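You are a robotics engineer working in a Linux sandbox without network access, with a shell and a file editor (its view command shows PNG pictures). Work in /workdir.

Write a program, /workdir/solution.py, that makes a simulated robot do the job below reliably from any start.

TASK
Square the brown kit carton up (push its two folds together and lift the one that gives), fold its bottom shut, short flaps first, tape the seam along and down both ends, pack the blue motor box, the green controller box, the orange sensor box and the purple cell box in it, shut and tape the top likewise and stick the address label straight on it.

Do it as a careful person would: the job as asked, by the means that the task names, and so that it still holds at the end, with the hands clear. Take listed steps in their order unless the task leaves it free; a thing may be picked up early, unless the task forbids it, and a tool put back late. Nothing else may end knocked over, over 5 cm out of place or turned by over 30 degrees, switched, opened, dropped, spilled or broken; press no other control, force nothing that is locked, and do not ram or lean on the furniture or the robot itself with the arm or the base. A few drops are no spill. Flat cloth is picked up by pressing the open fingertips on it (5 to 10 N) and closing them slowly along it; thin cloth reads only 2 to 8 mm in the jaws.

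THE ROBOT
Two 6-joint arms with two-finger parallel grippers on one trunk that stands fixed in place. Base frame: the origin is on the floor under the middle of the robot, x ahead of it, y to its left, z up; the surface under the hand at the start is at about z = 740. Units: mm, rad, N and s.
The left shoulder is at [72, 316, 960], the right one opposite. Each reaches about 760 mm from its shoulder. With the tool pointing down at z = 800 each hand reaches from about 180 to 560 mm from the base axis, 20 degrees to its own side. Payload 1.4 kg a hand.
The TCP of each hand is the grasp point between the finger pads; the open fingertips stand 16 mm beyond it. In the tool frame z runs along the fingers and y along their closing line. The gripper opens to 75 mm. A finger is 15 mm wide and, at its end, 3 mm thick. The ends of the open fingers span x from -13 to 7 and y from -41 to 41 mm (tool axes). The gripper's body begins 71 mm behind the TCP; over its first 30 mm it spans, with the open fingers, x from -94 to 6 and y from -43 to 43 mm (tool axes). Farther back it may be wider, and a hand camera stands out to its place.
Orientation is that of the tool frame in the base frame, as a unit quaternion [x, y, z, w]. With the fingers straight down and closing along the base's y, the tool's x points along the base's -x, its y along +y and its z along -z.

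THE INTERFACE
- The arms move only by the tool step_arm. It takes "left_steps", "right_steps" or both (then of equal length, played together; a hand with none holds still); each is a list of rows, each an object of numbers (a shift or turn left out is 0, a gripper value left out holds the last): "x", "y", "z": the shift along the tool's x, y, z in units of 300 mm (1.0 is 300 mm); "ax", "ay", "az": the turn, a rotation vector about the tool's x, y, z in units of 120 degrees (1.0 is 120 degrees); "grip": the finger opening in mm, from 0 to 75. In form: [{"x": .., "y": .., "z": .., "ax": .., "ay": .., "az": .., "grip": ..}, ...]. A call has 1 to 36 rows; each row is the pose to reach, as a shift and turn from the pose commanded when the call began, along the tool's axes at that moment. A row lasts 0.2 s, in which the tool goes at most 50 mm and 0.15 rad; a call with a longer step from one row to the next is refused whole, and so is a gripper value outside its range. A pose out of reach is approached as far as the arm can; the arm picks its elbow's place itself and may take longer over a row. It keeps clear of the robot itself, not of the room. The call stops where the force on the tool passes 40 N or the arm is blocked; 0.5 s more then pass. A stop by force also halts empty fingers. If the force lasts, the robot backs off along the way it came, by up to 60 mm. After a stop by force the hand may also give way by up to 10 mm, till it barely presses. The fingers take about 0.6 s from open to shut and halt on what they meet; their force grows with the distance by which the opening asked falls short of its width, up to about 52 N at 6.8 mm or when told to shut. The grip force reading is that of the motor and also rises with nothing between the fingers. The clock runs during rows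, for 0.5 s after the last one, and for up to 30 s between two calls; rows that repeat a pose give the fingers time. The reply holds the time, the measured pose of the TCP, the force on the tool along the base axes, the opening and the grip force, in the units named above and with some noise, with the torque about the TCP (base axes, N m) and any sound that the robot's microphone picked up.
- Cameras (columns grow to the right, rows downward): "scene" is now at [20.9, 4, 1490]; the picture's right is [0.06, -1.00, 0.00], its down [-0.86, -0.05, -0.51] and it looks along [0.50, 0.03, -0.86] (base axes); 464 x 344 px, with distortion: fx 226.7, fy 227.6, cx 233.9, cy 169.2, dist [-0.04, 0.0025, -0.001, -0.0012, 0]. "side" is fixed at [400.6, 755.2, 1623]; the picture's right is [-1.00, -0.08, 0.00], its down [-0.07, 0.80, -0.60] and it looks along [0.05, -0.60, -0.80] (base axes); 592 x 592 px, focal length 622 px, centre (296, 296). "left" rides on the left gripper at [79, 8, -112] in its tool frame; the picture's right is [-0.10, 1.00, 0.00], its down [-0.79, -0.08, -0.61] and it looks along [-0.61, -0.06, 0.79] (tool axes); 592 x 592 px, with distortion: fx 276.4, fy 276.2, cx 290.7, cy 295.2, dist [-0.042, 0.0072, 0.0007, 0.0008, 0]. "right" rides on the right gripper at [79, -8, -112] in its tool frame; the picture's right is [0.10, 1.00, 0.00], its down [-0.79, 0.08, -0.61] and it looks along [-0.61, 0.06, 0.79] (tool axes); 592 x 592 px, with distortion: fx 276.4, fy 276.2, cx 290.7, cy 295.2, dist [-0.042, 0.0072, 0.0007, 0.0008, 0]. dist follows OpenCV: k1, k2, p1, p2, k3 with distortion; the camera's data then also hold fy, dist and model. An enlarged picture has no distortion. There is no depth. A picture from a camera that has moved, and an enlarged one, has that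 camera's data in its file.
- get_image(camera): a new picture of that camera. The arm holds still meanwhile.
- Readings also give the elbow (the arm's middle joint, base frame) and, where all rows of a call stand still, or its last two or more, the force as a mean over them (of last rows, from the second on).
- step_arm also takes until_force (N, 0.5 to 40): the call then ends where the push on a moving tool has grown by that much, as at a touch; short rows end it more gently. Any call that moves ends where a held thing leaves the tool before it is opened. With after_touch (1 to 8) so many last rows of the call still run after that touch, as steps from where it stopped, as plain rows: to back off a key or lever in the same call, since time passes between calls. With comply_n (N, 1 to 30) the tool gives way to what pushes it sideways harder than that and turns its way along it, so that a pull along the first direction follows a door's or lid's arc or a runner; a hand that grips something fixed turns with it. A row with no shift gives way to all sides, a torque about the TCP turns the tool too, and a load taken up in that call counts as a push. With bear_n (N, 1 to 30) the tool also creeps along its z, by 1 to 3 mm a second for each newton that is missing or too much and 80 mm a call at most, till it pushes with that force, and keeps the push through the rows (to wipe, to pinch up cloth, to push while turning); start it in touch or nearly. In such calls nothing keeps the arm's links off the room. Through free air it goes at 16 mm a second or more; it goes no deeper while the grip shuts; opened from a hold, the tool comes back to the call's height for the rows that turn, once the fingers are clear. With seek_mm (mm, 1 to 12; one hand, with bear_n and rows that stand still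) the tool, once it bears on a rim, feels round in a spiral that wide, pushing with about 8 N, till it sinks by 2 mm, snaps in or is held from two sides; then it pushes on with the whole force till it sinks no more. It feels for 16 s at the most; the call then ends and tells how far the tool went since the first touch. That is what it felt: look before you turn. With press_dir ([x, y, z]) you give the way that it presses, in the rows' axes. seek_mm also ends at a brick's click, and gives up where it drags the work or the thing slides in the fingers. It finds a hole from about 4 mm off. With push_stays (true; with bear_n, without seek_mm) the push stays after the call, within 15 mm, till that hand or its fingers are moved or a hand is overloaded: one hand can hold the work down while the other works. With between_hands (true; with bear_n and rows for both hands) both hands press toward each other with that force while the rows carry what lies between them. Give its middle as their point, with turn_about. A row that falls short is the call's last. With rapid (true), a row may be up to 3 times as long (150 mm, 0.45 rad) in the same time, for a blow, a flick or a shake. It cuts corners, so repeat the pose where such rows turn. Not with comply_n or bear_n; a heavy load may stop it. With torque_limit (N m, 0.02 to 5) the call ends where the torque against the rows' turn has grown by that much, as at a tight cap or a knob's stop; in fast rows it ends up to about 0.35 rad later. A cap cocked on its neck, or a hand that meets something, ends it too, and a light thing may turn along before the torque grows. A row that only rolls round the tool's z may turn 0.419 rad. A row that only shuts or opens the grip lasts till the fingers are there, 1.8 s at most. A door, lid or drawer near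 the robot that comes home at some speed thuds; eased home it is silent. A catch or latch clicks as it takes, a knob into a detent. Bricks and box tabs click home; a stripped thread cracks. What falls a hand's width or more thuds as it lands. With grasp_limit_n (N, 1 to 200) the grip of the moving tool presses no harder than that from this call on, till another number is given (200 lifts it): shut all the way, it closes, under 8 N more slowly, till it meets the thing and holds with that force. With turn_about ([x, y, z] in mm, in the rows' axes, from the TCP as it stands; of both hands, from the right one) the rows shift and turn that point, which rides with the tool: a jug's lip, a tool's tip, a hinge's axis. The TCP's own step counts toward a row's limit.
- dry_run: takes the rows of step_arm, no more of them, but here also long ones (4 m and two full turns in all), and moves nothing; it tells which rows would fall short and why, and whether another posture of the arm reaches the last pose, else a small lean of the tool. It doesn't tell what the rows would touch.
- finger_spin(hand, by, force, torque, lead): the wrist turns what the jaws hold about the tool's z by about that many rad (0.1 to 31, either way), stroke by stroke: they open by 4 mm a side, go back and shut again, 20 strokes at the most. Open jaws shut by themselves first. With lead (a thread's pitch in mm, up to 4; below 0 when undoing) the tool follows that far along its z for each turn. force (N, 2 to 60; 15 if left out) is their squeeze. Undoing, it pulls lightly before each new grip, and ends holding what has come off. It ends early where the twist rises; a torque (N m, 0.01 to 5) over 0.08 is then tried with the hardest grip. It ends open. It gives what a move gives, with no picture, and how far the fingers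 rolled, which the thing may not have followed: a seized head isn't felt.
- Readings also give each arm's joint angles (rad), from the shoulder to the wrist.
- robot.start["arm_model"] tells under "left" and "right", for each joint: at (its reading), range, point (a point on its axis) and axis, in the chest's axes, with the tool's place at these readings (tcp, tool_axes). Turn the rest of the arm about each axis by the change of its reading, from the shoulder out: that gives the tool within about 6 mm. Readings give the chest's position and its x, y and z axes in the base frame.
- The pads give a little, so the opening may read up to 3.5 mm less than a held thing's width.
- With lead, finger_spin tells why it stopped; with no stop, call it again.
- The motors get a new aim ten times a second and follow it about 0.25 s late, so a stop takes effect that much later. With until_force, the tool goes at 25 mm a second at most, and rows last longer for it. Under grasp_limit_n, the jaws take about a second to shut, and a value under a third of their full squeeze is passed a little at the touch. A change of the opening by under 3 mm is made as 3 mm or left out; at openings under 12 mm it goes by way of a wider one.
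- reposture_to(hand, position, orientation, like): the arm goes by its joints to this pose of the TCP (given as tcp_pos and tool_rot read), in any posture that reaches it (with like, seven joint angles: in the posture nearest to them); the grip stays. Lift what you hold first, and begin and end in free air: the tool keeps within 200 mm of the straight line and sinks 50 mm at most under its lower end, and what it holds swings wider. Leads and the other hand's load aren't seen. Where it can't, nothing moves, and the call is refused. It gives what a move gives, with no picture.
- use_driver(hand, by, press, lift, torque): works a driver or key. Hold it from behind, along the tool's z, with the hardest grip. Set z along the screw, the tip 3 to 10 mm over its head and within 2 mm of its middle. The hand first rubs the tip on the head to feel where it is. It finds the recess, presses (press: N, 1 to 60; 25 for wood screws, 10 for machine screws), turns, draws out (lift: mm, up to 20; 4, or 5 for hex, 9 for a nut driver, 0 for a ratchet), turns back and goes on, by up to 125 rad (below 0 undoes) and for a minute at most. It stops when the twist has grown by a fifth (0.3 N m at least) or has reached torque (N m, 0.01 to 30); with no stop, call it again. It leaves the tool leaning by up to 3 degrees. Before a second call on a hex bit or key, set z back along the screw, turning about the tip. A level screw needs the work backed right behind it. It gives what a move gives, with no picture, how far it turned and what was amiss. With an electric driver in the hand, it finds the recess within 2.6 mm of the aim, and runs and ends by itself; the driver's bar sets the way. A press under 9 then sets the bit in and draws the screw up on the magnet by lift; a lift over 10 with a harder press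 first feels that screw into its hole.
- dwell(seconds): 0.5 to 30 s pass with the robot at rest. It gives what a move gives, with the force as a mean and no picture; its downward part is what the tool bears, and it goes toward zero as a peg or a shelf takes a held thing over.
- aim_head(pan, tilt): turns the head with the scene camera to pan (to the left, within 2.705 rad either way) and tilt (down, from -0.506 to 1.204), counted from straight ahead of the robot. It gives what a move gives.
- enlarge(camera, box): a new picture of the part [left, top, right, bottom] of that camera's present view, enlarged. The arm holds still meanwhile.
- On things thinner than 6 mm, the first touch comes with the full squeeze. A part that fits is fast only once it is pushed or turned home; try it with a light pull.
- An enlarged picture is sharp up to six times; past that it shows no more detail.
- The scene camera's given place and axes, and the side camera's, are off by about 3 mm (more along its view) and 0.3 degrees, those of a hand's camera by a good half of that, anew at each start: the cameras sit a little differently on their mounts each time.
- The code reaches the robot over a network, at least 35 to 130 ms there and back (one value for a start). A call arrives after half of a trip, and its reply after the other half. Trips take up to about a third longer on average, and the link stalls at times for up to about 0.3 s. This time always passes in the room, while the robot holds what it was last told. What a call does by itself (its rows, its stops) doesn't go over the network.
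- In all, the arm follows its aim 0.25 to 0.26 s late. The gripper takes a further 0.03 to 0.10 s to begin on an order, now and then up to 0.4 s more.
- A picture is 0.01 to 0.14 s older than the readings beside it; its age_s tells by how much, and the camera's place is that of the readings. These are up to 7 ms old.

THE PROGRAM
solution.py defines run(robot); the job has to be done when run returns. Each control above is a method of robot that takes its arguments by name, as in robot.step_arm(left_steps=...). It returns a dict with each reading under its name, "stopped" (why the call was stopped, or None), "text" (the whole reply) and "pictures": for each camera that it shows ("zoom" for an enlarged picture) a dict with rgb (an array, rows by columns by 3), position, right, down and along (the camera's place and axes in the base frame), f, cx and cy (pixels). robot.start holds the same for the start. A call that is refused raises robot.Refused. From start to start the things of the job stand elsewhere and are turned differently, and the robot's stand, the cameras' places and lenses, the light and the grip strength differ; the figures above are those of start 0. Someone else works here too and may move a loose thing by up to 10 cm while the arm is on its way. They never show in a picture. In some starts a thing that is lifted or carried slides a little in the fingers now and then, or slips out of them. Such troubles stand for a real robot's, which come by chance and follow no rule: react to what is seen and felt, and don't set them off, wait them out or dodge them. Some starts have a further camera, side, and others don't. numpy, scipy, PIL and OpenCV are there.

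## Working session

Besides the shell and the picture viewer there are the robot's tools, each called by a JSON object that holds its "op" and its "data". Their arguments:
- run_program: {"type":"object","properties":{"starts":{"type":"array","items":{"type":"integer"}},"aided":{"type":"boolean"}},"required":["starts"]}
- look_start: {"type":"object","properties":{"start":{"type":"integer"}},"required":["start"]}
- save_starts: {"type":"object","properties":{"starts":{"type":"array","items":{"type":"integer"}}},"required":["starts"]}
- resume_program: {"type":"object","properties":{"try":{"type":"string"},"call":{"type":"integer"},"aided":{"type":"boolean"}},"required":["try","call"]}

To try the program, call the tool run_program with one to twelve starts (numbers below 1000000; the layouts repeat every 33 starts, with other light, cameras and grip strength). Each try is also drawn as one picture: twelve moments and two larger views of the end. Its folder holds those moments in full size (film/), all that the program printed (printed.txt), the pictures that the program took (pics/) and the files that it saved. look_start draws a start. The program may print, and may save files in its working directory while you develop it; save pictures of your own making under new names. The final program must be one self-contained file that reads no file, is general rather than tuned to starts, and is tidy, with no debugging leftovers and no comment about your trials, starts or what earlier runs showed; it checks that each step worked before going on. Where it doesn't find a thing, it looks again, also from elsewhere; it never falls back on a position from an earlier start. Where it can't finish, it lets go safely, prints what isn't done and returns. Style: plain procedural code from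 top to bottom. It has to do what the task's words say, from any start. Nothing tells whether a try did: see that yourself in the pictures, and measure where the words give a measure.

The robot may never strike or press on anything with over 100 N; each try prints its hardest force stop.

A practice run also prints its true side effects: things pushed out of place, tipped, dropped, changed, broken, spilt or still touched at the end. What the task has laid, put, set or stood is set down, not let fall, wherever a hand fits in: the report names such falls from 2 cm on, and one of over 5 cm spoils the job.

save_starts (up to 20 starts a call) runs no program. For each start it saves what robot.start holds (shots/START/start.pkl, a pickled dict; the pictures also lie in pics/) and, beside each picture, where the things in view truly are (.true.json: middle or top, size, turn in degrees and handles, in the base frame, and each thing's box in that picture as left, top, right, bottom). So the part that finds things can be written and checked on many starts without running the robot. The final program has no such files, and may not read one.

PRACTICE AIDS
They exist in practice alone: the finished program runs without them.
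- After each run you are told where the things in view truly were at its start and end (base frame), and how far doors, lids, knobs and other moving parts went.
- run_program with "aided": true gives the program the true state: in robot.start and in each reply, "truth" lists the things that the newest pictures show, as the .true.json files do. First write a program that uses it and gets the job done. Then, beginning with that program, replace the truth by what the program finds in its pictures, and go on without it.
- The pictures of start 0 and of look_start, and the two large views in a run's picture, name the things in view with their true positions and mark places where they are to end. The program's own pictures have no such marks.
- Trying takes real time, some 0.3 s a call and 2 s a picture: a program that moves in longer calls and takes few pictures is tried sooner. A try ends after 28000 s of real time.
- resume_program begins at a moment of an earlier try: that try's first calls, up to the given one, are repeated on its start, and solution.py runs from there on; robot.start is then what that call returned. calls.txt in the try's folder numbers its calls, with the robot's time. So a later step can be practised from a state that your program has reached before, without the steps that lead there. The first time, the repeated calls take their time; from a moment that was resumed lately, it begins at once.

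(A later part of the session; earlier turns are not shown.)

View /workdir/v/a.png

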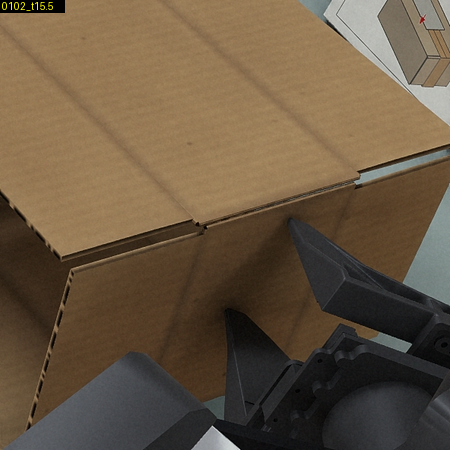

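```bash
cd /workdir && ls && wc -l src/*.py exp/*.py && cat src/base.py
```

```text
a1.py
a10.py
a11.py
a12.py
a13.py
a14.py
a2.py
a3.py
a4.py
a5.py
a6.py
a7.py
a8.py
a9.py
exp
lib.py
mk.py
pics
runs
sheet.py
shots
solution.py
src
start0
tab.py
tm.py
v
  302 src/base.py
  122 src/cal.py
   79 src/carton.py
  133 src/dev.py
  201 src/see.py
   97 src/square.py
   38 src/turn.py
   24 exp/c1.py
   14 exp/c2.py
  121 exp/common.py
   24 exp/e1.py
   26 exp/e2.py
   18 exp/e2b.py
   30 exp/e3.py
   12 exp/e4.py
   17 exp/e5.py
   30 exp/e6.py
   28 exp/e7.py
   15 exp/e8.py
   19 exp/e9.py
   10 exp/f1.py
   11 exp/g1.py
   28 exp/g2.py
   18 exp/g3.py
   13 exp/g4.py
    8 exp/h1.py
   21 exp/p1.py
   14 exp/q1.py
    5 exp/q2.py
    8 exp/q3.py
   16 exp/q4.py
 1502 total
import itertools
import math
import numpy as np
import cv2
from scipy.spatial.transform import Rotation

HANDS = ("left", "right")
SIDE = {"left": 1.0, "right": -1.0}
TABLE = 740.0
X, Y, Z = np.eye(3)
S = {}


class Trouble(Exception):
    """A step that cannot be finished."""


# ---------------------------------------------------------------- geometry

def vec(*a):
    return np.array(a, float)


def unit(v):
    v = np.asarray(v, float)
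    return v / np.linalg.norm(v)


def spin(w):
    """The rotation by a rotation vector in rad."""
    return cv2.Rodrigues(np.asarray(w, float))[0]


def rot(axis, deg):
    return spin(unit(axis) * math.radians(deg))


def rotvec(R):
    return Rotation.from_matrix(R).as_rotvec()


def pose(p, R=np.eye(3)):
    T = np.eye(4)
    T[:3, :3] = R
    T[:3, 3] = p
    return T


def inv(T):
    return pose(-T[:3, :3].T @ T[:3, 3], T[:3, :3].T)


def at(T, p):
    return np.asarray(p, float) @ T[:3, :3].T + T[:3, 3]


def nudge(x):
    """A small change of pose from three shifts in mm and three turns in degrees."""
    return pose(x[:3], spin(np.radians(x[3:6])))


def shifted(T, d):
    return pose(T[:3, 3] + np.asarray(d, float), T[:3, :3])


def turned(T, point, axis, deg):
    R = rot(axis, deg)
    return pose(point + R @ (T[:3, 3] - point), R @ T[:3, :3])


def tool_axes(z, x):
    """Tool orientation with the fingers along z and the hand camera toward x."""
    z = unit(z)
    y = unit(np.cross(z, x))
    return np.column_stack([np.cross(y, z), y, z])


def blend(A, B, t):
    w = rotvec(A[:3, :3].T @ B[:3, :3])
    return pose(A[:3, 3] + t * (B[:3, 3] - A[:3, 3]), A[:3, :3] @ spin(w * t))


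def gap(A, B):
    return np.linalg.norm(A[:3, 3] - B[:3, 3]), np.linalg.norm(rotvec(A[:3, :3].T @ B[:3, :3]))


# ---------------------------------------------------------------- kinematics

LOW = vec(-2.583, -1.536, 0.035, -1.536, 0.035, -2.059)
HIGH = vec(3.019, 2.059, 3.054, 1.536, 3.107, 2.059)
WRIST = vec(-44.0, 0.0, -166.3)
UPPER, FORE, FORE_BEND, NECK = 264.0, math.hypot(60, 245), math.atan2(60, 245), 74.0
TIP = vec(-3.0, 0.0, 16.0)
STIFF = vec(80, 80, 80, 10, 11, 10)
FLEX = np.radians([0.06, 0.06, 0.06, 0.5, 0.5, 0.5])


def chain(hand, q):
    """Points and axes of the six joints, and the tool pose, for joint angles q."""
    s = SIDE[hand]
    points = np.array([[60, 0, 919], [80, 0, 960], [80, 0, 1224], [20, 0, 1469], [20, 0, 1543], [20, 0, 1543.0]])
    points[:, 1] = 300 * s
    axes = np.array([-s * Z, Y, Y, Y, -s * X, Y])
    T = pose([64, 133.7 * s, 1543], np.column_stack([X, s * Z, -s * Y]))
    for i in range(5, -1, -1):
        R = spin(axes[i] * q[i])
        points[i + 1:] = (points[i + 1:] - points[i]) @ R.T + points[i]
        axes[i + 1:] = axes[i + 1:] @ R.T
        T = pose(R @ (T[:3, 3] - points[i]) + points[i], R @ T[:3, :3])
    return points, axes, T


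def joints_for(hand, T):
    """Joint angles for a tool pose and their least distance from a limit in rad (below 0: out of reach)."""
    s = SIDE[hand]
    w = at(T, WRIST) - vec(60, 300 * s, 960)
    swing = math.atan2(w[1], w[0])
    c, n = math.cos(swing), math.sin(swing)
    R = np.array([[c, n, 0], [-n, c, 0], [0, 0, 1]]) @ T[:3, :3]
    z = R[:, 2]
    q5 = math.acos(max(-1, min(1, -s * z[1])))
    pitch = math.atan2(z[0], z[2])
    if pitch < -1.0:
        pitch += 2 * math.pi
    out = math.hypot(w[0], w[1]) - 20 - NECK * math.sin(pitch)
    up = w[2] - NECK * math.cos(pitch)
    d = math.hypot(out, up)
    bend = math.acos(max(-1, min(1, (d * d - UPPER ** 2 - FORE ** 2) / (2 * UPPER * FORE))))
    q2 = math.atan2(out, up) - math.atan2(FORE * math.sin(bend), UPPER + FORE * math.cos(bend))
    q3 = bend + FORE_BEND
    ref = vec(math.cos(pitch), 0, -math.sin(pitch))
    q6 = math.atan2(-s * np.cross(ref, R[:, 0]) @ z, ref @ R[:, 0])
    q = vec(-s * swing, q2, q3, pitch - q2 - q3, q5, q6)
    margin = min((q - LOW).min(), (HIGH - q).min(), (UPPER + FORE - d) / 150)
    return q, margin


def weight_torque(hand, q):
    """What the arm's own weight does to each joint, in N m."""
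    points, axes, T = chain(hand, q)
    centres = np.vstack([points[1], (points[1:4] + points[2:5]) / 2, points[4], at(T, [-27, 0, -101])])
    weights = vec(0, 13.7, 9.8, 4.4, 3.9, 7.2)
    total = np.cumsum(weights[::-1])[::-1]
    levers = np.cumsum((centres * weights[:, None])[::-1], 0)[::-1] - total[:, None] * points
    return (axes[:, 1] * levers[:, 0] - axes[:, 0] * levers[:, 1]) / 1000


def true_pose(hand, q, error=None):
    """Where the tool truly is at motor angles q; error holds the joints' zero errors and the arm's base error."""
    error = S["error"][hand] if error is None else error
    base = pose([60, 300 * SIDE[hand], 920])
    T = chain(hand, q + np.radians(error[:6]) + FLEX * weight_torque(hand, q))[2]
    return base @ nudge(error[6:12]) @ inv(base) @ T


def motor_joints(hand, T):
    """Motor angles that put the tool truly at T, and their least distance from a limit."""
    error = S["error"][hand]
    base = pose([60, 300 * SIDE[hand], 920])
    q, margin = joints_for(hand, base @ inv(nudge(error[6:12])) @ inv(base) @ T)
    q = q - np.radians(error[:6]) - FLEX * weight_torque(hand, q)
    straight = 1 - math.cos(max(0.0, q[2] - FORE_BEND) / 2)
    return q, min(margin, (q - LOW).min(), (HIGH - q).min(), straight * 3.4)


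def reach_margin(hand, poses):
    return min(motor_joints(hand, T)[1] for T in poses)


def joint_path(hand, A, B):
    """Poses from A to B along which the joints turn evenly."""
    a, b = motor_joints(hand, A)[0], motor_joints(hand, B)[0]
    n = max(1, math.ceil(np.abs(b - a).max() / 0.3))
    return [true_pose(hand, a + (b - a) * i / n) for i in range(1, n)] + [B]


def tip_pose(point, R, tip=TIP):
    return pose(np.asarray(point, float) - R @ tip, R)


def give(hand, q, push, point):
    """How far each joint has to be wound up for the tool to exert push (N) at one of its points."""
    points, axes, T = chain(hand, q)
    return (axes * np.cross(at(T, point) - points, np.asarray(push, float))).sum(1) / 1000 * (1 / STIFF + FLEX)


def pressing(hand, T, push, point=TIP):
    """The pose to command so that the soft arm rests at T while it exerts push (N) at a point of the tool."""
    q = motor_joints(hand, T)[0]
    return true_pose(hand, q + give(hand, q, push, point))


def carrying(hand, q):
    """Motor angles that make up for the weight of what the hand holds."""
    weight, point = S["load"].get(hand, (0.0, TIP))
    return q + give(hand, q, weight * Z, point) if weight else q


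# ---------------------------------------------------------------- moving

def begin(robot):
    S["robot"] = robot
    S["reply"] = robot.start
    S["error"] = {h: np.zeros(12) for h in HANDS}
    S["load"] = {}
    S["sent"] = {h: read_pose(h) for h in HANDS}
    S["aim"] = {h: where(h) for h in HANDS}


def read_pose(hand):
    r = S["reply"]
    return pose(r[hand + "_tcp_pos"], Rotation.from_quat(r[hand + "_tool_rot"]).as_matrix())


def under_load(hand, q):
    """Motor angles q with the give of the links under what the hand is pressing on."""
    return q - FLEX * STIFF * (joints_for(hand, S["sent"][hand])[0] - q)


def where(hand):
    return true_pose(hand, under_load(hand, joints_for(hand, read_pose(hand))[0]))


def force(hand):
    return np.array(S["reply"][hand + "_wrist_force"], float)


def width(hand):
    return S["reply"][hand + "_width"]


def call(name, **args):
    r = getattr(S["robot"], name)(**args)
    if "left_tcp_pos" in r:
        S["reply"] = r
    return r


def row_for(start, T, grip):
    D = inv(start) @ T
    row = dict(zip(("x", "y", "z"), map(float, D[:3, 3] / 300)))
    row.update(zip(("ax", "ay", "az"), map(float, rotvec(D[:3, :3]) / math.radians(120))))
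    if grip is not None:
        row["grip"] = float(grip)
    return row


def move(paths, speed=200.0, turn=0.68, grips=None, hold=0, **options):
    """Takes the hands through their lists of poses together; tells why it stopped early, or None."""
    paths = {h: ([p] if isinstance(p, np.ndarray) and p.ndim == 2 else list(p)) for h, p in paths.items()}
    grips = grips or {}
    for h in grips:
        paths.setdefault(h, [S["aim"][h]])
    last = {h: S["aim"][h] for h in paths}
    aims = []
    for k in range(max(len(p) for p in paths.values())):
        goal = {h: p[min(k, len(p) - 1)] for h, p in paths.items()}
        gaps = [gap(last[h], goal[h]) for h in paths]
        n = max(1, math.ceil(max(max(d / speed, a / turn) for d, a in gaps) / 0.2 - 1e-6))
        aims += [{h: blend(last[h], goal[h], (i + 1) / n) for h in paths} for i in range(n)]
        last = goal
    aims += [last] * hold
    if speed > 225 or turn > 0.7:
        options["rapid"] = True
    rows = []
    for aim in aims:
        solved = {h: motor_joints(h, T) for h, T in aim.items()}
        for h, (q, margin) in solved.items():
            if margin < 0:
                raise Trouble(f"the {h} hand can't reach {aim[h][:3, 3].round()} with joints {np.degrees(q).round()}")
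        rows.append({h: chain(h, carrying(h, q))[2] for h, (q, margin) in solved.items()})
    first = 0
    while first < len(rows):
        end = first + 1
        while end < min(len(rows), first + 36) and all(gap(S["sent"][h], T)[1] < 2.0 for h, T in rows[end].items()):
            end += 1
        steps = {h + "_steps": [row_for(S["sent"][h], row[h], grips.get(h)) for row in rows[first:end]] for h in paths}
        reply = call("step_arm", **steps, **options)
        if reply["stopped"] or "as far as the arm can" in reply["text"]:
            for h in paths:
                S["sent"][h] = read_pose(h)
                S["aim"][h] = where(h)
            return reply["stopped"] or "out of reach"
        S["sent"].update(rows[end - 1])
        S["aim"].update(aims[end - 1])
        first = end
    return None


def travel(goals, **options):
    """A quick move through free air, by the joints."""
    return move({h: joint_path(h, S["aim"][h], T) for h, T in goals.items()}, speed=350, turn=1.2, **options)


def settle(goals, within=1.5, tries=2):
    """Makes up for the joints' friction till the fingertips are at their goals."""
    for _ in range(tries):
        off = {h: at(T, TIP) - at(where(h), TIP) for h, T in goals.items()}
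        paths = {h: shifted(S["aim"][h], d * min(1.0, 8 / np.linalg.norm(d))) for h, d in off.items() if np.linalg.norm(d) > within}
        if not paths:
            return
        move(paths)
```

```bash
cd /workdir && cat src/see.py src/cal.py src/carton.py
```

```text
# ---------------------------------------------------------------- cameras

def camera_pose(pic):
    R = np.column_stack([pic["right"], pic["down"], pic["along"]])
    return pose(pic["position"], Rotation.from_matrix(R).as_matrix())


def picture(camera, points=None):
    """A new picture with its camera's true pose under "C"; with points, an enlargement round them."""
    if points is None:
        pic = dict(call("get_image", camera=camera)["pictures"][camera])
    else:
        whole = S["lens"][camera]
        C = where(camera) @ S["mount"][camera] if camera in HANDS else whole["C"]
        px = project(whole, C, points)
        h, w = whole["rgb"].shape[:2]
        middle, half = (px.min(0) + px.max(0)) / 2, min(0.5, max(1 / 12, (np.ptp(px, axis=0) / (w, h)).max() / 2)) * vec(w, h)
        middle = np.clip(middle, half, (w, h) - half)
        box = [int(round(v)) for v in (*(middle - half), *(middle + half))]
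        pic = dict(call("enlarge", camera=camera, box=box)["pictures"]["zoom"])
    if camera in HANDS:
        pic["q"] = under_load(camera, joints_for(camera, camera_pose(pic) @ inv(S["given mount"][camera]))[0])
        pic["C"] = true_pose(camera, pic["q"]) @ S["mount"][camera]
    else:
        pic["C"] = camera_pose(pic) @ S["mount"][camera]
    if points is None:
        S["lens"][camera] = pic
    return pic


def project(pic, C, points):
    """Pixels of base-frame points in a picture taken from camera pose C."""
    p = (np.asarray(points, float) - C[:3, 3]) @ C[:3, :3]
    depth = np.maximum(p[..., 2], 1.0)
    a, b = np.clip(p[..., 0] / depth, -2, 2), np.clip(p[..., 1] / depth, -2, 2)
    k1, k2, p1, p2, k3 = pic.get("dist", np.zeros(5))
    r = a * a + b * b
    a, b = a * k + 2 * p1 * a * b + p2 * (r + 2 * a * a), b * k + p1 * (r + 2 * b * b) + 2 * p2 * a * b
    return np.stack([pic["cx"] - 0.5 + pic["f"] * a, pic["cy"] - 0.5 + pic.get("fy", pic["f"]) * b], -1)


def rays(pic, C, pixels):
    K = np.array([[pic["f"], 0, pic["cx"] - 0.5], [0, pic.get("fy", pic["f"]), pic["cy"] - 0.5], [0, 0, 1]])
    p = cv2.undistortPoints(np.asarray(pixels, float).reshape(-1, 1, 2), K, np.asarray(pic.get("dist", np.zeros(5)), float))[:, 0]
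    return np.column_stack([p, np.ones(len(p))]) @ C[:3, :3].T


def on_plane(pic, C, pixels, height):
    d = rays(pic, C, pixels)
    return C[:3, 3] + d * ((height - C[2, 3]) / np.minimum(d[:, 2], -1e-3))[:, None]


def plan_view(pic, image, height, area, step=2.0):
    """An image of a picture laid out on a level plane: rows go along x, columns along y."""
    x, y = np.meshgrid(np.arange(area[0], area[1], step), np.arange(area[2], area[3], step), indexing="ij")
    px = project(pic, pic["C"], np.stack([x, y, np.full_like(x, height)], -1)).astype(np.float32)
    return cv2.remap(np.asarray(image, np.float32), px[..., 0], px[..., 1], cv2.INTER_LINEAR)


def find_rectangle(pic, likeness, height, size, yaws, area, step=2.0, rim=8.0):
    """The best place and turn for a level rectangle that is alike inside and unlike round it, and its score."""
    view = plan_view(pic, likeness, height, area, step)
    n = int((np.hypot(*size) / 2 + 2 * rim) / step)
    x, y = np.meshgrid(np.arange(-n, n + 1) * step, np.arange(-n, n + 1) * step, indexing="ij")
    best = None, -1.0
    for yaw in yaws:
        c, s = math.cos(math.radians(yaw)), math.sin(math.radians(yaw))
        out = np.maximum(np.abs(c * x + s * y) - size[0] / 2, np.abs(c * y - s * x) - size[1] / 2)
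        inside, ring = np.clip(0.5 - out / step, 0, 1), np.clip(0.5 - (out - rim) / step, 0, 1)
        ring = ring - inside
        score = cv2.filter2D(view, -1, inside / inside.sum() - 0.5 * ring / ring.sum(), borderType=cv2.BORDER_CONSTANT)
        i, j = np.unravel_index(score.argmax(), score.shape)
        if score[i, j] > best[1]:
            best = pose([area[0] + i * step, area[2] + j * step, height], rot(Z, yaw)), float(score[i, j])
    return best


# ---------------------------------------------------------------- fitting models to pictures

CORNERS = np.array([[a, b, c] for a in (-1, 1) for b in (-1, 1) for c in (-1, 1)], float)


def brownness(pic):
    if "brown" not in pic:
        rgb = cv2.GaussianBlur(np.asarray(pic["rgb"], np.float32), (0, 0), 0.7)
        pic["light"] = rgb.sum(2)
        pic["brown"] = (rgb[..., 1] - rgb[..., 2]) / (pic["light"] + 40)
    return pic["brown"]


def sample(image, pixels):
    p = np.asarray(pixels, np.float32)
    return cv2.remap(image, p[..., 0], p[..., 1], cv2.INTER_LINEAR, borderMode=cv2.BORDER_REPLICATE)


def outline(pic, C, blocks, spacing=6.0):
    """Points on the outline of some blocks (pose, half size): block, place in it, pixel, outward normal."""
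    h, w = pic["rgb"].shape[:2]
    mask = np.zeros((2 * h, 2 * w), np.uint8)
    which, local, ahead, middle = [], [], [], []
    for k, (T, half) in enumerate(blocks):
        corners = CORNERS * half
        if ((at(T, corners) - C[:3, 3]) @ C[:3, 2]).min() < 30:
            continue
        px = project(pic, C, at(T, corners))
        hull = cv2.convexHull(px.astype(np.float32), returnPoints=False)[:, 0]
        rim = []
        for a, b in zip(hull, np.roll(hull, -1)):
            n = int(min(200, np.linalg.norm(px[a] - px[b]) / spacing))
            rim.append(corners[a] + np.linspace(0, 1, 6)[:, None] * (corners[b] - corners[a]))
            if n:
                p = corners[a] + ((np.arange(n) + 0.5) / n)[:, None] * (corners[b] - corners[a])
                which += [k] * n
                local.append(p)
                ahead.append(at(T, p + unit(corners[b] - corners[a])))
                middle += [px.mean(0)] * n
        cv2.fillPoly(mask, [np.int32((project(pic, C, at(T, np.vstack(rim))) * 2 + 0.5) * 8)], 1, shift=3)
    if not which:
        return np.zeros(0, int), np.zeros((0, 3)), np.zeros((0, 2)), np.zeros((0, 2))
    which, local = np.array(which), np.vstack(local)
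    px = project(pic, C, place(blocks, which, local))
    along = project(pic, C, np.vstack(ahead)) - px
    normal = along[:, ::-1] * (1, -1) / (np.linalg.norm(along, axis=1, keepdims=True) + 1e-9)
    normal *= np.sign(((px - np.array(middle)) * normal).sum(1, keepdims=True))
    keep = (px > 3).all(1) & (px < (w - 4, h - 4)).all(1)
    for d in (1.2, 4, 8):
        probe = np.clip(np.int32((px + d * normal) * 2 + 1), 0, (2 * w - 1, 2 * h - 1))
        keep &= mask[probe[:, 1], probe[:, 0]] == 0
    return which[keep], local[keep], px[keep], normal[keep]


def place(blocks, which, local):
    T = np.array([b[0] for b in blocks])[which]
    return np.einsum("nij,nj->ni", T[:, :3, :3], local) + T[:, :3, 3]


def brown_edges(pic, px, normal, reach):
    """How far along each normal the brown card ends, and whether that edge was seen."""
    steps = np.arange(-reach - 5, reach + 5.01, 0.5)
    line = px[:, None] + steps[None, :, None] * normal[:, None]
    brown, light = sample(brownness(pic), line), sample(pic["light"], line)
    drop = brown[:, 7:-13] - brown[:, 13:-7]
    drop = np.where((light[:, 20:] > 0.5 * light[:, :-20]) & (brown[:, :-20] - brown[:, 20:] > 0.04), drop, 0)
    s = steps[10:-10]
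    best = (drop * np.exp(-0.5 * (s / reach) ** 2)).argmax(1)
    near = np.abs(s[None] - s[best][:, None]) <= 1.5
    weight = np.where(near, np.maximum(drop - 0.6 * drop[np.arange(len(px)), best][:, None], 0), 0) + 1e-9 * near
    return (weight * s).sum(1) / weight.sum(1), drop[np.arange(len(px)), best] > 0.025


def fit(pics, build, x, sigma, reaches, guess=None, edges=brown_edges):
    """Fits numbers x, each good to about sigma, so that the blocks that build(x) gives with the camera poses
    lie on the edges in the pictures. Gives x, and for each picture how many outline points agree of how many."""
    start, x, sigma = np.array(x, float), np.array(x if guess is None else guess, float), np.array(sigma, float)
    for reach in reaches:
        cameras, blocks = build(x)
        found = []
        for pic, C in zip(pics, cameras):
            which, local, px, normal = outline(pic, C, blocks)
            shift, seen = edges(pic, px, normal, reach) if len(px) else (np.zeros(0), np.zeros(0, bool))
            found.append((which[seen], local[seen], (px + shift[:, None] * normal)[seen], normal[seen], len(px)))

        def misses(x):
            cameras, blocks = build(x)
            return np.concatenate([((project(pic, C, place(blocks, f[0], f[1])) - f[2]) * f[3]).sum(1)
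                                   for pic, C, f in zip(pics, cameras, found)])

        r = misses(x)
        J = np.column_stack([(misses(x + d) - r) / 0.01 for d in np.diag(sigma) * 0.01])
        step = np.zeros(len(x))
        for scale in (reach / 2, reach / 3, reach / 4, reach / 5):
            weight = 0.3 / max(1.0, reach / 6) ** 2 / (1 + ((r + J @ step) / max(scale, 0.6)) ** 2)
            step = -np.linalg.solve(J.T @ (J * weight[:, None]) + np.eye(len(x)), J.T @ (weight * r) + (x - start) / sigma)
        x = x + step * sigma
    parts = np.split(np.abs(misses(x)), np.cumsum([len(f[0]) for f in found])[:-1])
    return x, [(int((p < 1.5).sum()), f[4]) for p, f in zip(parts, found)]


# ---------------------------------------------------------------- the carton

CARD, LONG, SHORT, HIGH_WALL = 3.5, 220.0, 150.0, 101.0
WALLS = ("front", "right", "back", "left")


def panels(T, angle, flaps=None):
    """The carton's twelve panels. T lies under the middle of its front wall, x along it, z into the carton;
    angle is that between the walls; flaps holds the angle by which each (wall, end) is folded in."""
    hinge = T @ pose([-LONG / 2, 0, CARD])
    blocks = {}
    for wall, length, turn in zip(WALLS, (LONG, SHORT) * 2, (angle, 180 - angle) * 2):
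        middle = hinge @ pose([length / 2, 0, -CARD / 2])
        blocks[wall] = middle, vec(length / 2, HIGH_WALL / 2, CARD / 2)
        inset, reach = (0.0, 77.0) if length == LONG else (CARD, 69.0)
        for end in (-1, 1):
            crease = middle @ pose([0, end * (HIGH_WALL / 2 - inset), 0], rot(X, end * (flaps or {}).get((wall, end), 0.0)))
            blocks[wall, end] = crease @ pose([0, end * (inset + reach / 2), 0]), vec(length / 2 - 3, reach / 2, CARD / 2)
        hinge = hinge @ pose([length, 0, 0], rot(Y, -turn))
    return blocks


# ---------------------------------------------------------------- learning where the hands truly are

PARK = {h: pose([230, 440 * SIDE[h], 960], tool_axes(-Z, -X)) for h in HANDS}


def on_table(x):
    return pose([x[0], x[1], TABLE], rot(Z, x[2]))


def table_numbers(T):
    return vec(T[0, 3], T[1, 3], math.degrees(math.atan2(T[1, 0], T[0, 0])))


def find_flat_carton():
    """The pose of the flat carton, and the picture that shows it."""
    for pan, tilt in ((0.0, 1.04), (0.2, 0.95), (-0.2, 1.15)):
        call("aim_head", pan=pan, tilt=tilt)
        pic = picture("scene")
        brown = np.clip((brownness(pic) - 0.04) / 0.04, 0, 1)
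        T, score = find_rectangle(pic, brown, TABLE + 9, (370, 250), range(-135, -44, 3), (150, 800, -450, 450), 4.0, 12.0)
        if score < 0.6:
            continue
        pic = picture("scene", at(T, CORNERS * (215, 160, 0)))
        x, agree = fit([pic], lambda x: ([pic["C"]], list(panels(on_table(x), 2).values())),
                       table_numbers(T @ pose([-75, 0, 0])), (15, 15, 4), (14, 8, 5, 3))
        if agree[0][0] > 0.3 * agree[0][1]:
            return on_table(x), pic
    raise Trouble("I can't find the flat carton")


def viewpoints(hand, target, count):
    """Poses in widely different postures from which the hand's camera sees a point."""
    s, choices = SIDE[hand], []
    for x, y, z, roll in itertools.product((220, 300, 380, 460), (150, 230, 310), (960, 1030), range(0, 360, 20)):
        eye = vec(x, s * y, z)
        R = tool_axes(target - eye, rot(Z, roll) @ X) @ rot(Y, 25)
        T = pose(eye - R @ vec(79, 0, -112), R)
        q, margin = motor_joints(hand, T)
        body = at(T, [[0, 41, 16], [0, -41, 16], [100, 0, -112], [-94, 0, -90], WRIST])
        clear = body[:, 2].min() > 845 and (s * body[:, 1]).min() > 35 and 185 < body[:, 0].min() and body[:, 0].max() < 570
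        if margin > 0.15 and q[1] > 0.1 and q[2] < 2.3 and clear and np.linalg.norm(target - eye) < 450:
            choices.append((q * (1, 1, 1, 1, 1.5, 0.6), T))
    if len(choices) < count:
        raise Trouble("the carton is out of the hands' sight")
    chosen = [min(choices, key=lambda c: c[0][5])]
    while len(chosen) < count:
        chosen.append(max(choices, key=lambda c: min(np.linalg.norm(c[0] - d[0]) for d in chosen)))
    return [T for _, T in sorted(chosen, key=lambda c: c[0][5])]


def fingertip_pixel(light, guess):
    u, v = np.int32(np.round(guess))
    big = cv2.resize(light[v - 16:v + 24, u - 16:u + 16], None, fx=4, fy=4, interpolation=cv2.INTER_CUBIC)
    dark, bright = np.percentile(big[-24:], 15), np.median(big[:40])
    parts = cv2.connectedComponents(np.uint8(big < (dark + bright) / 2))[1]
    rows, columns = np.nonzero(parts == np.bincount(parts[-1], parts[-1] > 0).argmax())
    if bright < 1.5 * dark + 20 or rows.min() < 4:
        return guess
    return vec(u - 16.4 + columns[rows < rows.min() + 6].mean() / 4, v - 16.5 + rows.min() / 4)


def camera_mount(hand, pics):
    """Where the camera sits on the hand, from where it sees the open fingertips."""
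    M, tips = S["given mount"][hand], np.array([[6.2, -39.15, 16], [6.2, 39.15, 16]])
    light = np.sort([np.asarray(p["rgb"], np.float32).sum(2) for p in pics], 0)[-2]
    guess = project(pics[0], M, tips)
    seen = np.array([fingertip_pixel(light, g) for g in guess])
    J = np.column_stack([(project(pics[0], shifted(M, d), tips) - guess).ravel() for d in np.eye(3)])
    return shifted(M, np.linalg.solve(J.T @ J + np.eye(3) * 0.05, J.T @ (seen - guess).ravel()))


def solve_errors(carton, scene, pics):
    """Fits the arms' errors, the head camera's error and the carton's place to the pictures of the carton."""
    mounts = {h: camera_mount(h, pics[h]) for h in HANDS}
    arm = [1.0, 1.5, 1.5, 3.5, 2.5, 3.5, 10, 10, 7, 0.4, 0.4, 0.05] + [0.7] * 3 + [0.17] * 3

    def mount(hand, x):
        return pose(TIP) @ nudge(x[12:18]) @ pose(-TIP) @ mounts[hand]

    def cameras(hand, x):
        return [true_pose(hand, p["q"], x[:12]) @ mount(hand, x) for p in pics[hand]]

    flat = list(panels(carton, 2).values())
    first = [fit(pics[h], lambda x: (cameras(h, x), flat), np.zeros(18), arm, (40, 30, 20, 12, 8))[0] for h in HANDS]
    x, agree = fit([scene] + pics["left"] + pics["right"],
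                   lambda x: ([scene["C"] @ nudge(x[3:9])] + cameras("left", x[9:27]) + cameras("right", x[27:]),
                              list(panels(on_table(x), 2).values())),
                   np.r_[table_numbers(carton), np.zeros(42)], [8, 8, 2, 3, 3, 6, 0.3, 0.3, 0.3] + arm * 2, (6, 4, 3, 3),
                   np.r_[table_numbers(carton), np.zeros(6), first[0], first[1]])
    good = np.array([a > 0.3 * n for a, n in agree[1:]])
    if min(part.mean() for part in np.split(good, 2)) < 0.7:
        return None
    S["mount"]["scene"] = S["mount"]["scene"] @ nudge(x[3:9])
    S["lens"]["scene"]["C"] = camera_pose(S["lens"]["scene"]) @ S["mount"]["scene"]
    for h, part in zip(HANDS, (x[9:27], x[27:])):
        S["error"][h], S["mount"][h] = part[:12], mount(h, part)
        S["aim"][h] = true_pose(h, joints_for(h, S["sent"][h])[0])
    return on_table(x)


def calibrate():
    """Looks at the flat carton with every camera; gives the carton's pose."""
    start = S["robot"].start["pictures"]
    S["given mount"] = {h: inv(read_pose(h)) @ camera_pose(start[h]) for h in HANDS}
    S["mount"] = dict(S["given mount"], scene=np.eye(4))
    S["lens"] = {h: start[h] for h in HANDS}
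    for _ in range(3):
        travel(PARK, grips={h: 75 for h in HANDS})
        carton, scene = find_flat_carton()
        views = {h: viewpoints(h, at(carton, [75, 0, 0]), 5) for h in HANDS}
        pics = {h: [] for h in HANDS}
        for k in range(5):
            travel({h: views[h][k] for h in HANDS}, hold=2)
            for h in HANDS:
                pics[h].append(picture(h))
        note("calibration", (carton, scene, pics))
        carton = solve_errors(carton, scene, pics)
        if carton is not None:
            return carton
    raise Trouble("the hands' cameras don't agree on where the carton is")


# ---------------------------------------------------------------- finding the squared carton

STANCES = {"lying": 0, "bottom up": -90, "bottom away": 180, "upright": 90}
SHORT_FLAPS, LONG_FLAPS = ("left", "right"), ("front", "back")
BOTTOM, TOP = -1, 1


def carton_pose(stance, x):
    """The pose of the carton's middle from its x, y, turn and the angle between its walls."""
    lying = CARD + SHORT / 2 * math.sin(math.radians(x[3]))
    height = {"bottom up": HIGH_WALL / 2 + 77, "upright": (HIGH_WALL + CARD) / 2}.get(stance, lying)
    return pose([x[0], x[1], TABLE + height], rot(Z, x[2]) @ rot(X, STANCES[stance]))


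def tube(stance, x, flaps=None):
    a = math.radians(x[3])
    foot = pose([-SHORT / 2 * math.cos(a), 0, -CARD - SHORT / 2 * math.sin(a)])
    return panels(carton_pose(stance, x) @ foot, x[3], S["flaps"] if flaps is None else flaps)


def silhouette(pic, blocks, scale):
    mask = np.zeros([n // scale for n in pic["rgb"].shape[:2]], np.uint8)
    for px in project(pic, pic["C"], np.array([at(T, CORNERS * half) for T, half in blocks])):
        cv2.fillConvexPoly(mask, cv2.convexHull(np.int32(((px + 0.5) / scale - 0.5) * 8)), 1, shift=3)
    return mask > 0


def climb(score, x, steps, rounds=4):
    """Climbs to the best score near x with ever finer steps."""
    x, best = np.array(x, float), score(x)
    for size in 0.5 ** np.arange(rounds):
        for _ in range(12):
            before = best
            for d in np.diag(steps)[np.flatnonzero(steps)] * size:
                for trial in (x + d, x - d):
                    value = score(trial)
                    if value > best:
                        x, best = trial, value
                        break
            if best == before:
                break
    return x, best


def match_carton(pic, stance, x, rigid, widely):
    """The carton's numbers that fit a picture's brown best, and the share of its outline that is seen there."""
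    h, w = pic["rgb"].shape[:2]
    brown = cv2.resize(np.clip((brownness(pic) - 0.055) / 0.015, -1, 1), (w // 2, h // 2), interpolation=cv2.INTER_AREA)

    def score(x):
        return brown[silhouette(pic, tube(stance, x).values(), 2)].sum() if 5 < x[3] < 136 else -1e9

    starts = [np.array(x, float)]
    if widely:
        starts += [x + vec(a, b, c, 0) for a in (-70, 70) for b in (-70, 70) for c in (-40, 0, 40)]
    x = max((climb(score, s, (16, 16, 8, 0 if rigid else 12), 3) for s in starts), key=lambda c: c[1])[0]
    x, agree = fit([pic], lambda x: ([pic["C"]], list(tube(stance, x).values())), x, (10, 10, 5, 0.3 if rigid else 8), (8, 5, 3, 3))
    return x, agree[0][0] / max(1, agree[0][1])


def find_carton(stance, x, others=(), rigid=False):
    """Looks for the carton, which should be near x; gives its stance and its numbers."""
    travel(PARK)
    for tilt, span in ((1.04, 230), (0.95, 400), (1.15, 400)):
        if span > 230:
            call("aim_head", pan=0.0, tilt=tilt)
            picture("scene")
        pic = picture("scene", vec(x[0], x[1], TABLE + 110) + CORNERS * (span - 40, span, 110))
        note("carton", (pic, stance, x, dict(S["flaps"])))
        found = [(*match_carton(pic, stance, x, rigid, span > 230), stance)]
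        if found[0][1] < 0.7:
            found += [(*match_carton(pic, s, x, rigid, True), s) for s in (stance, *others)]
        x2, share, stance2 = max(found, key=lambda f: f[1])
        report(stance2, x2, share)
        if share > 0.5:
            return stance2, x2
    raise Trouble("I can't find the carton")
```

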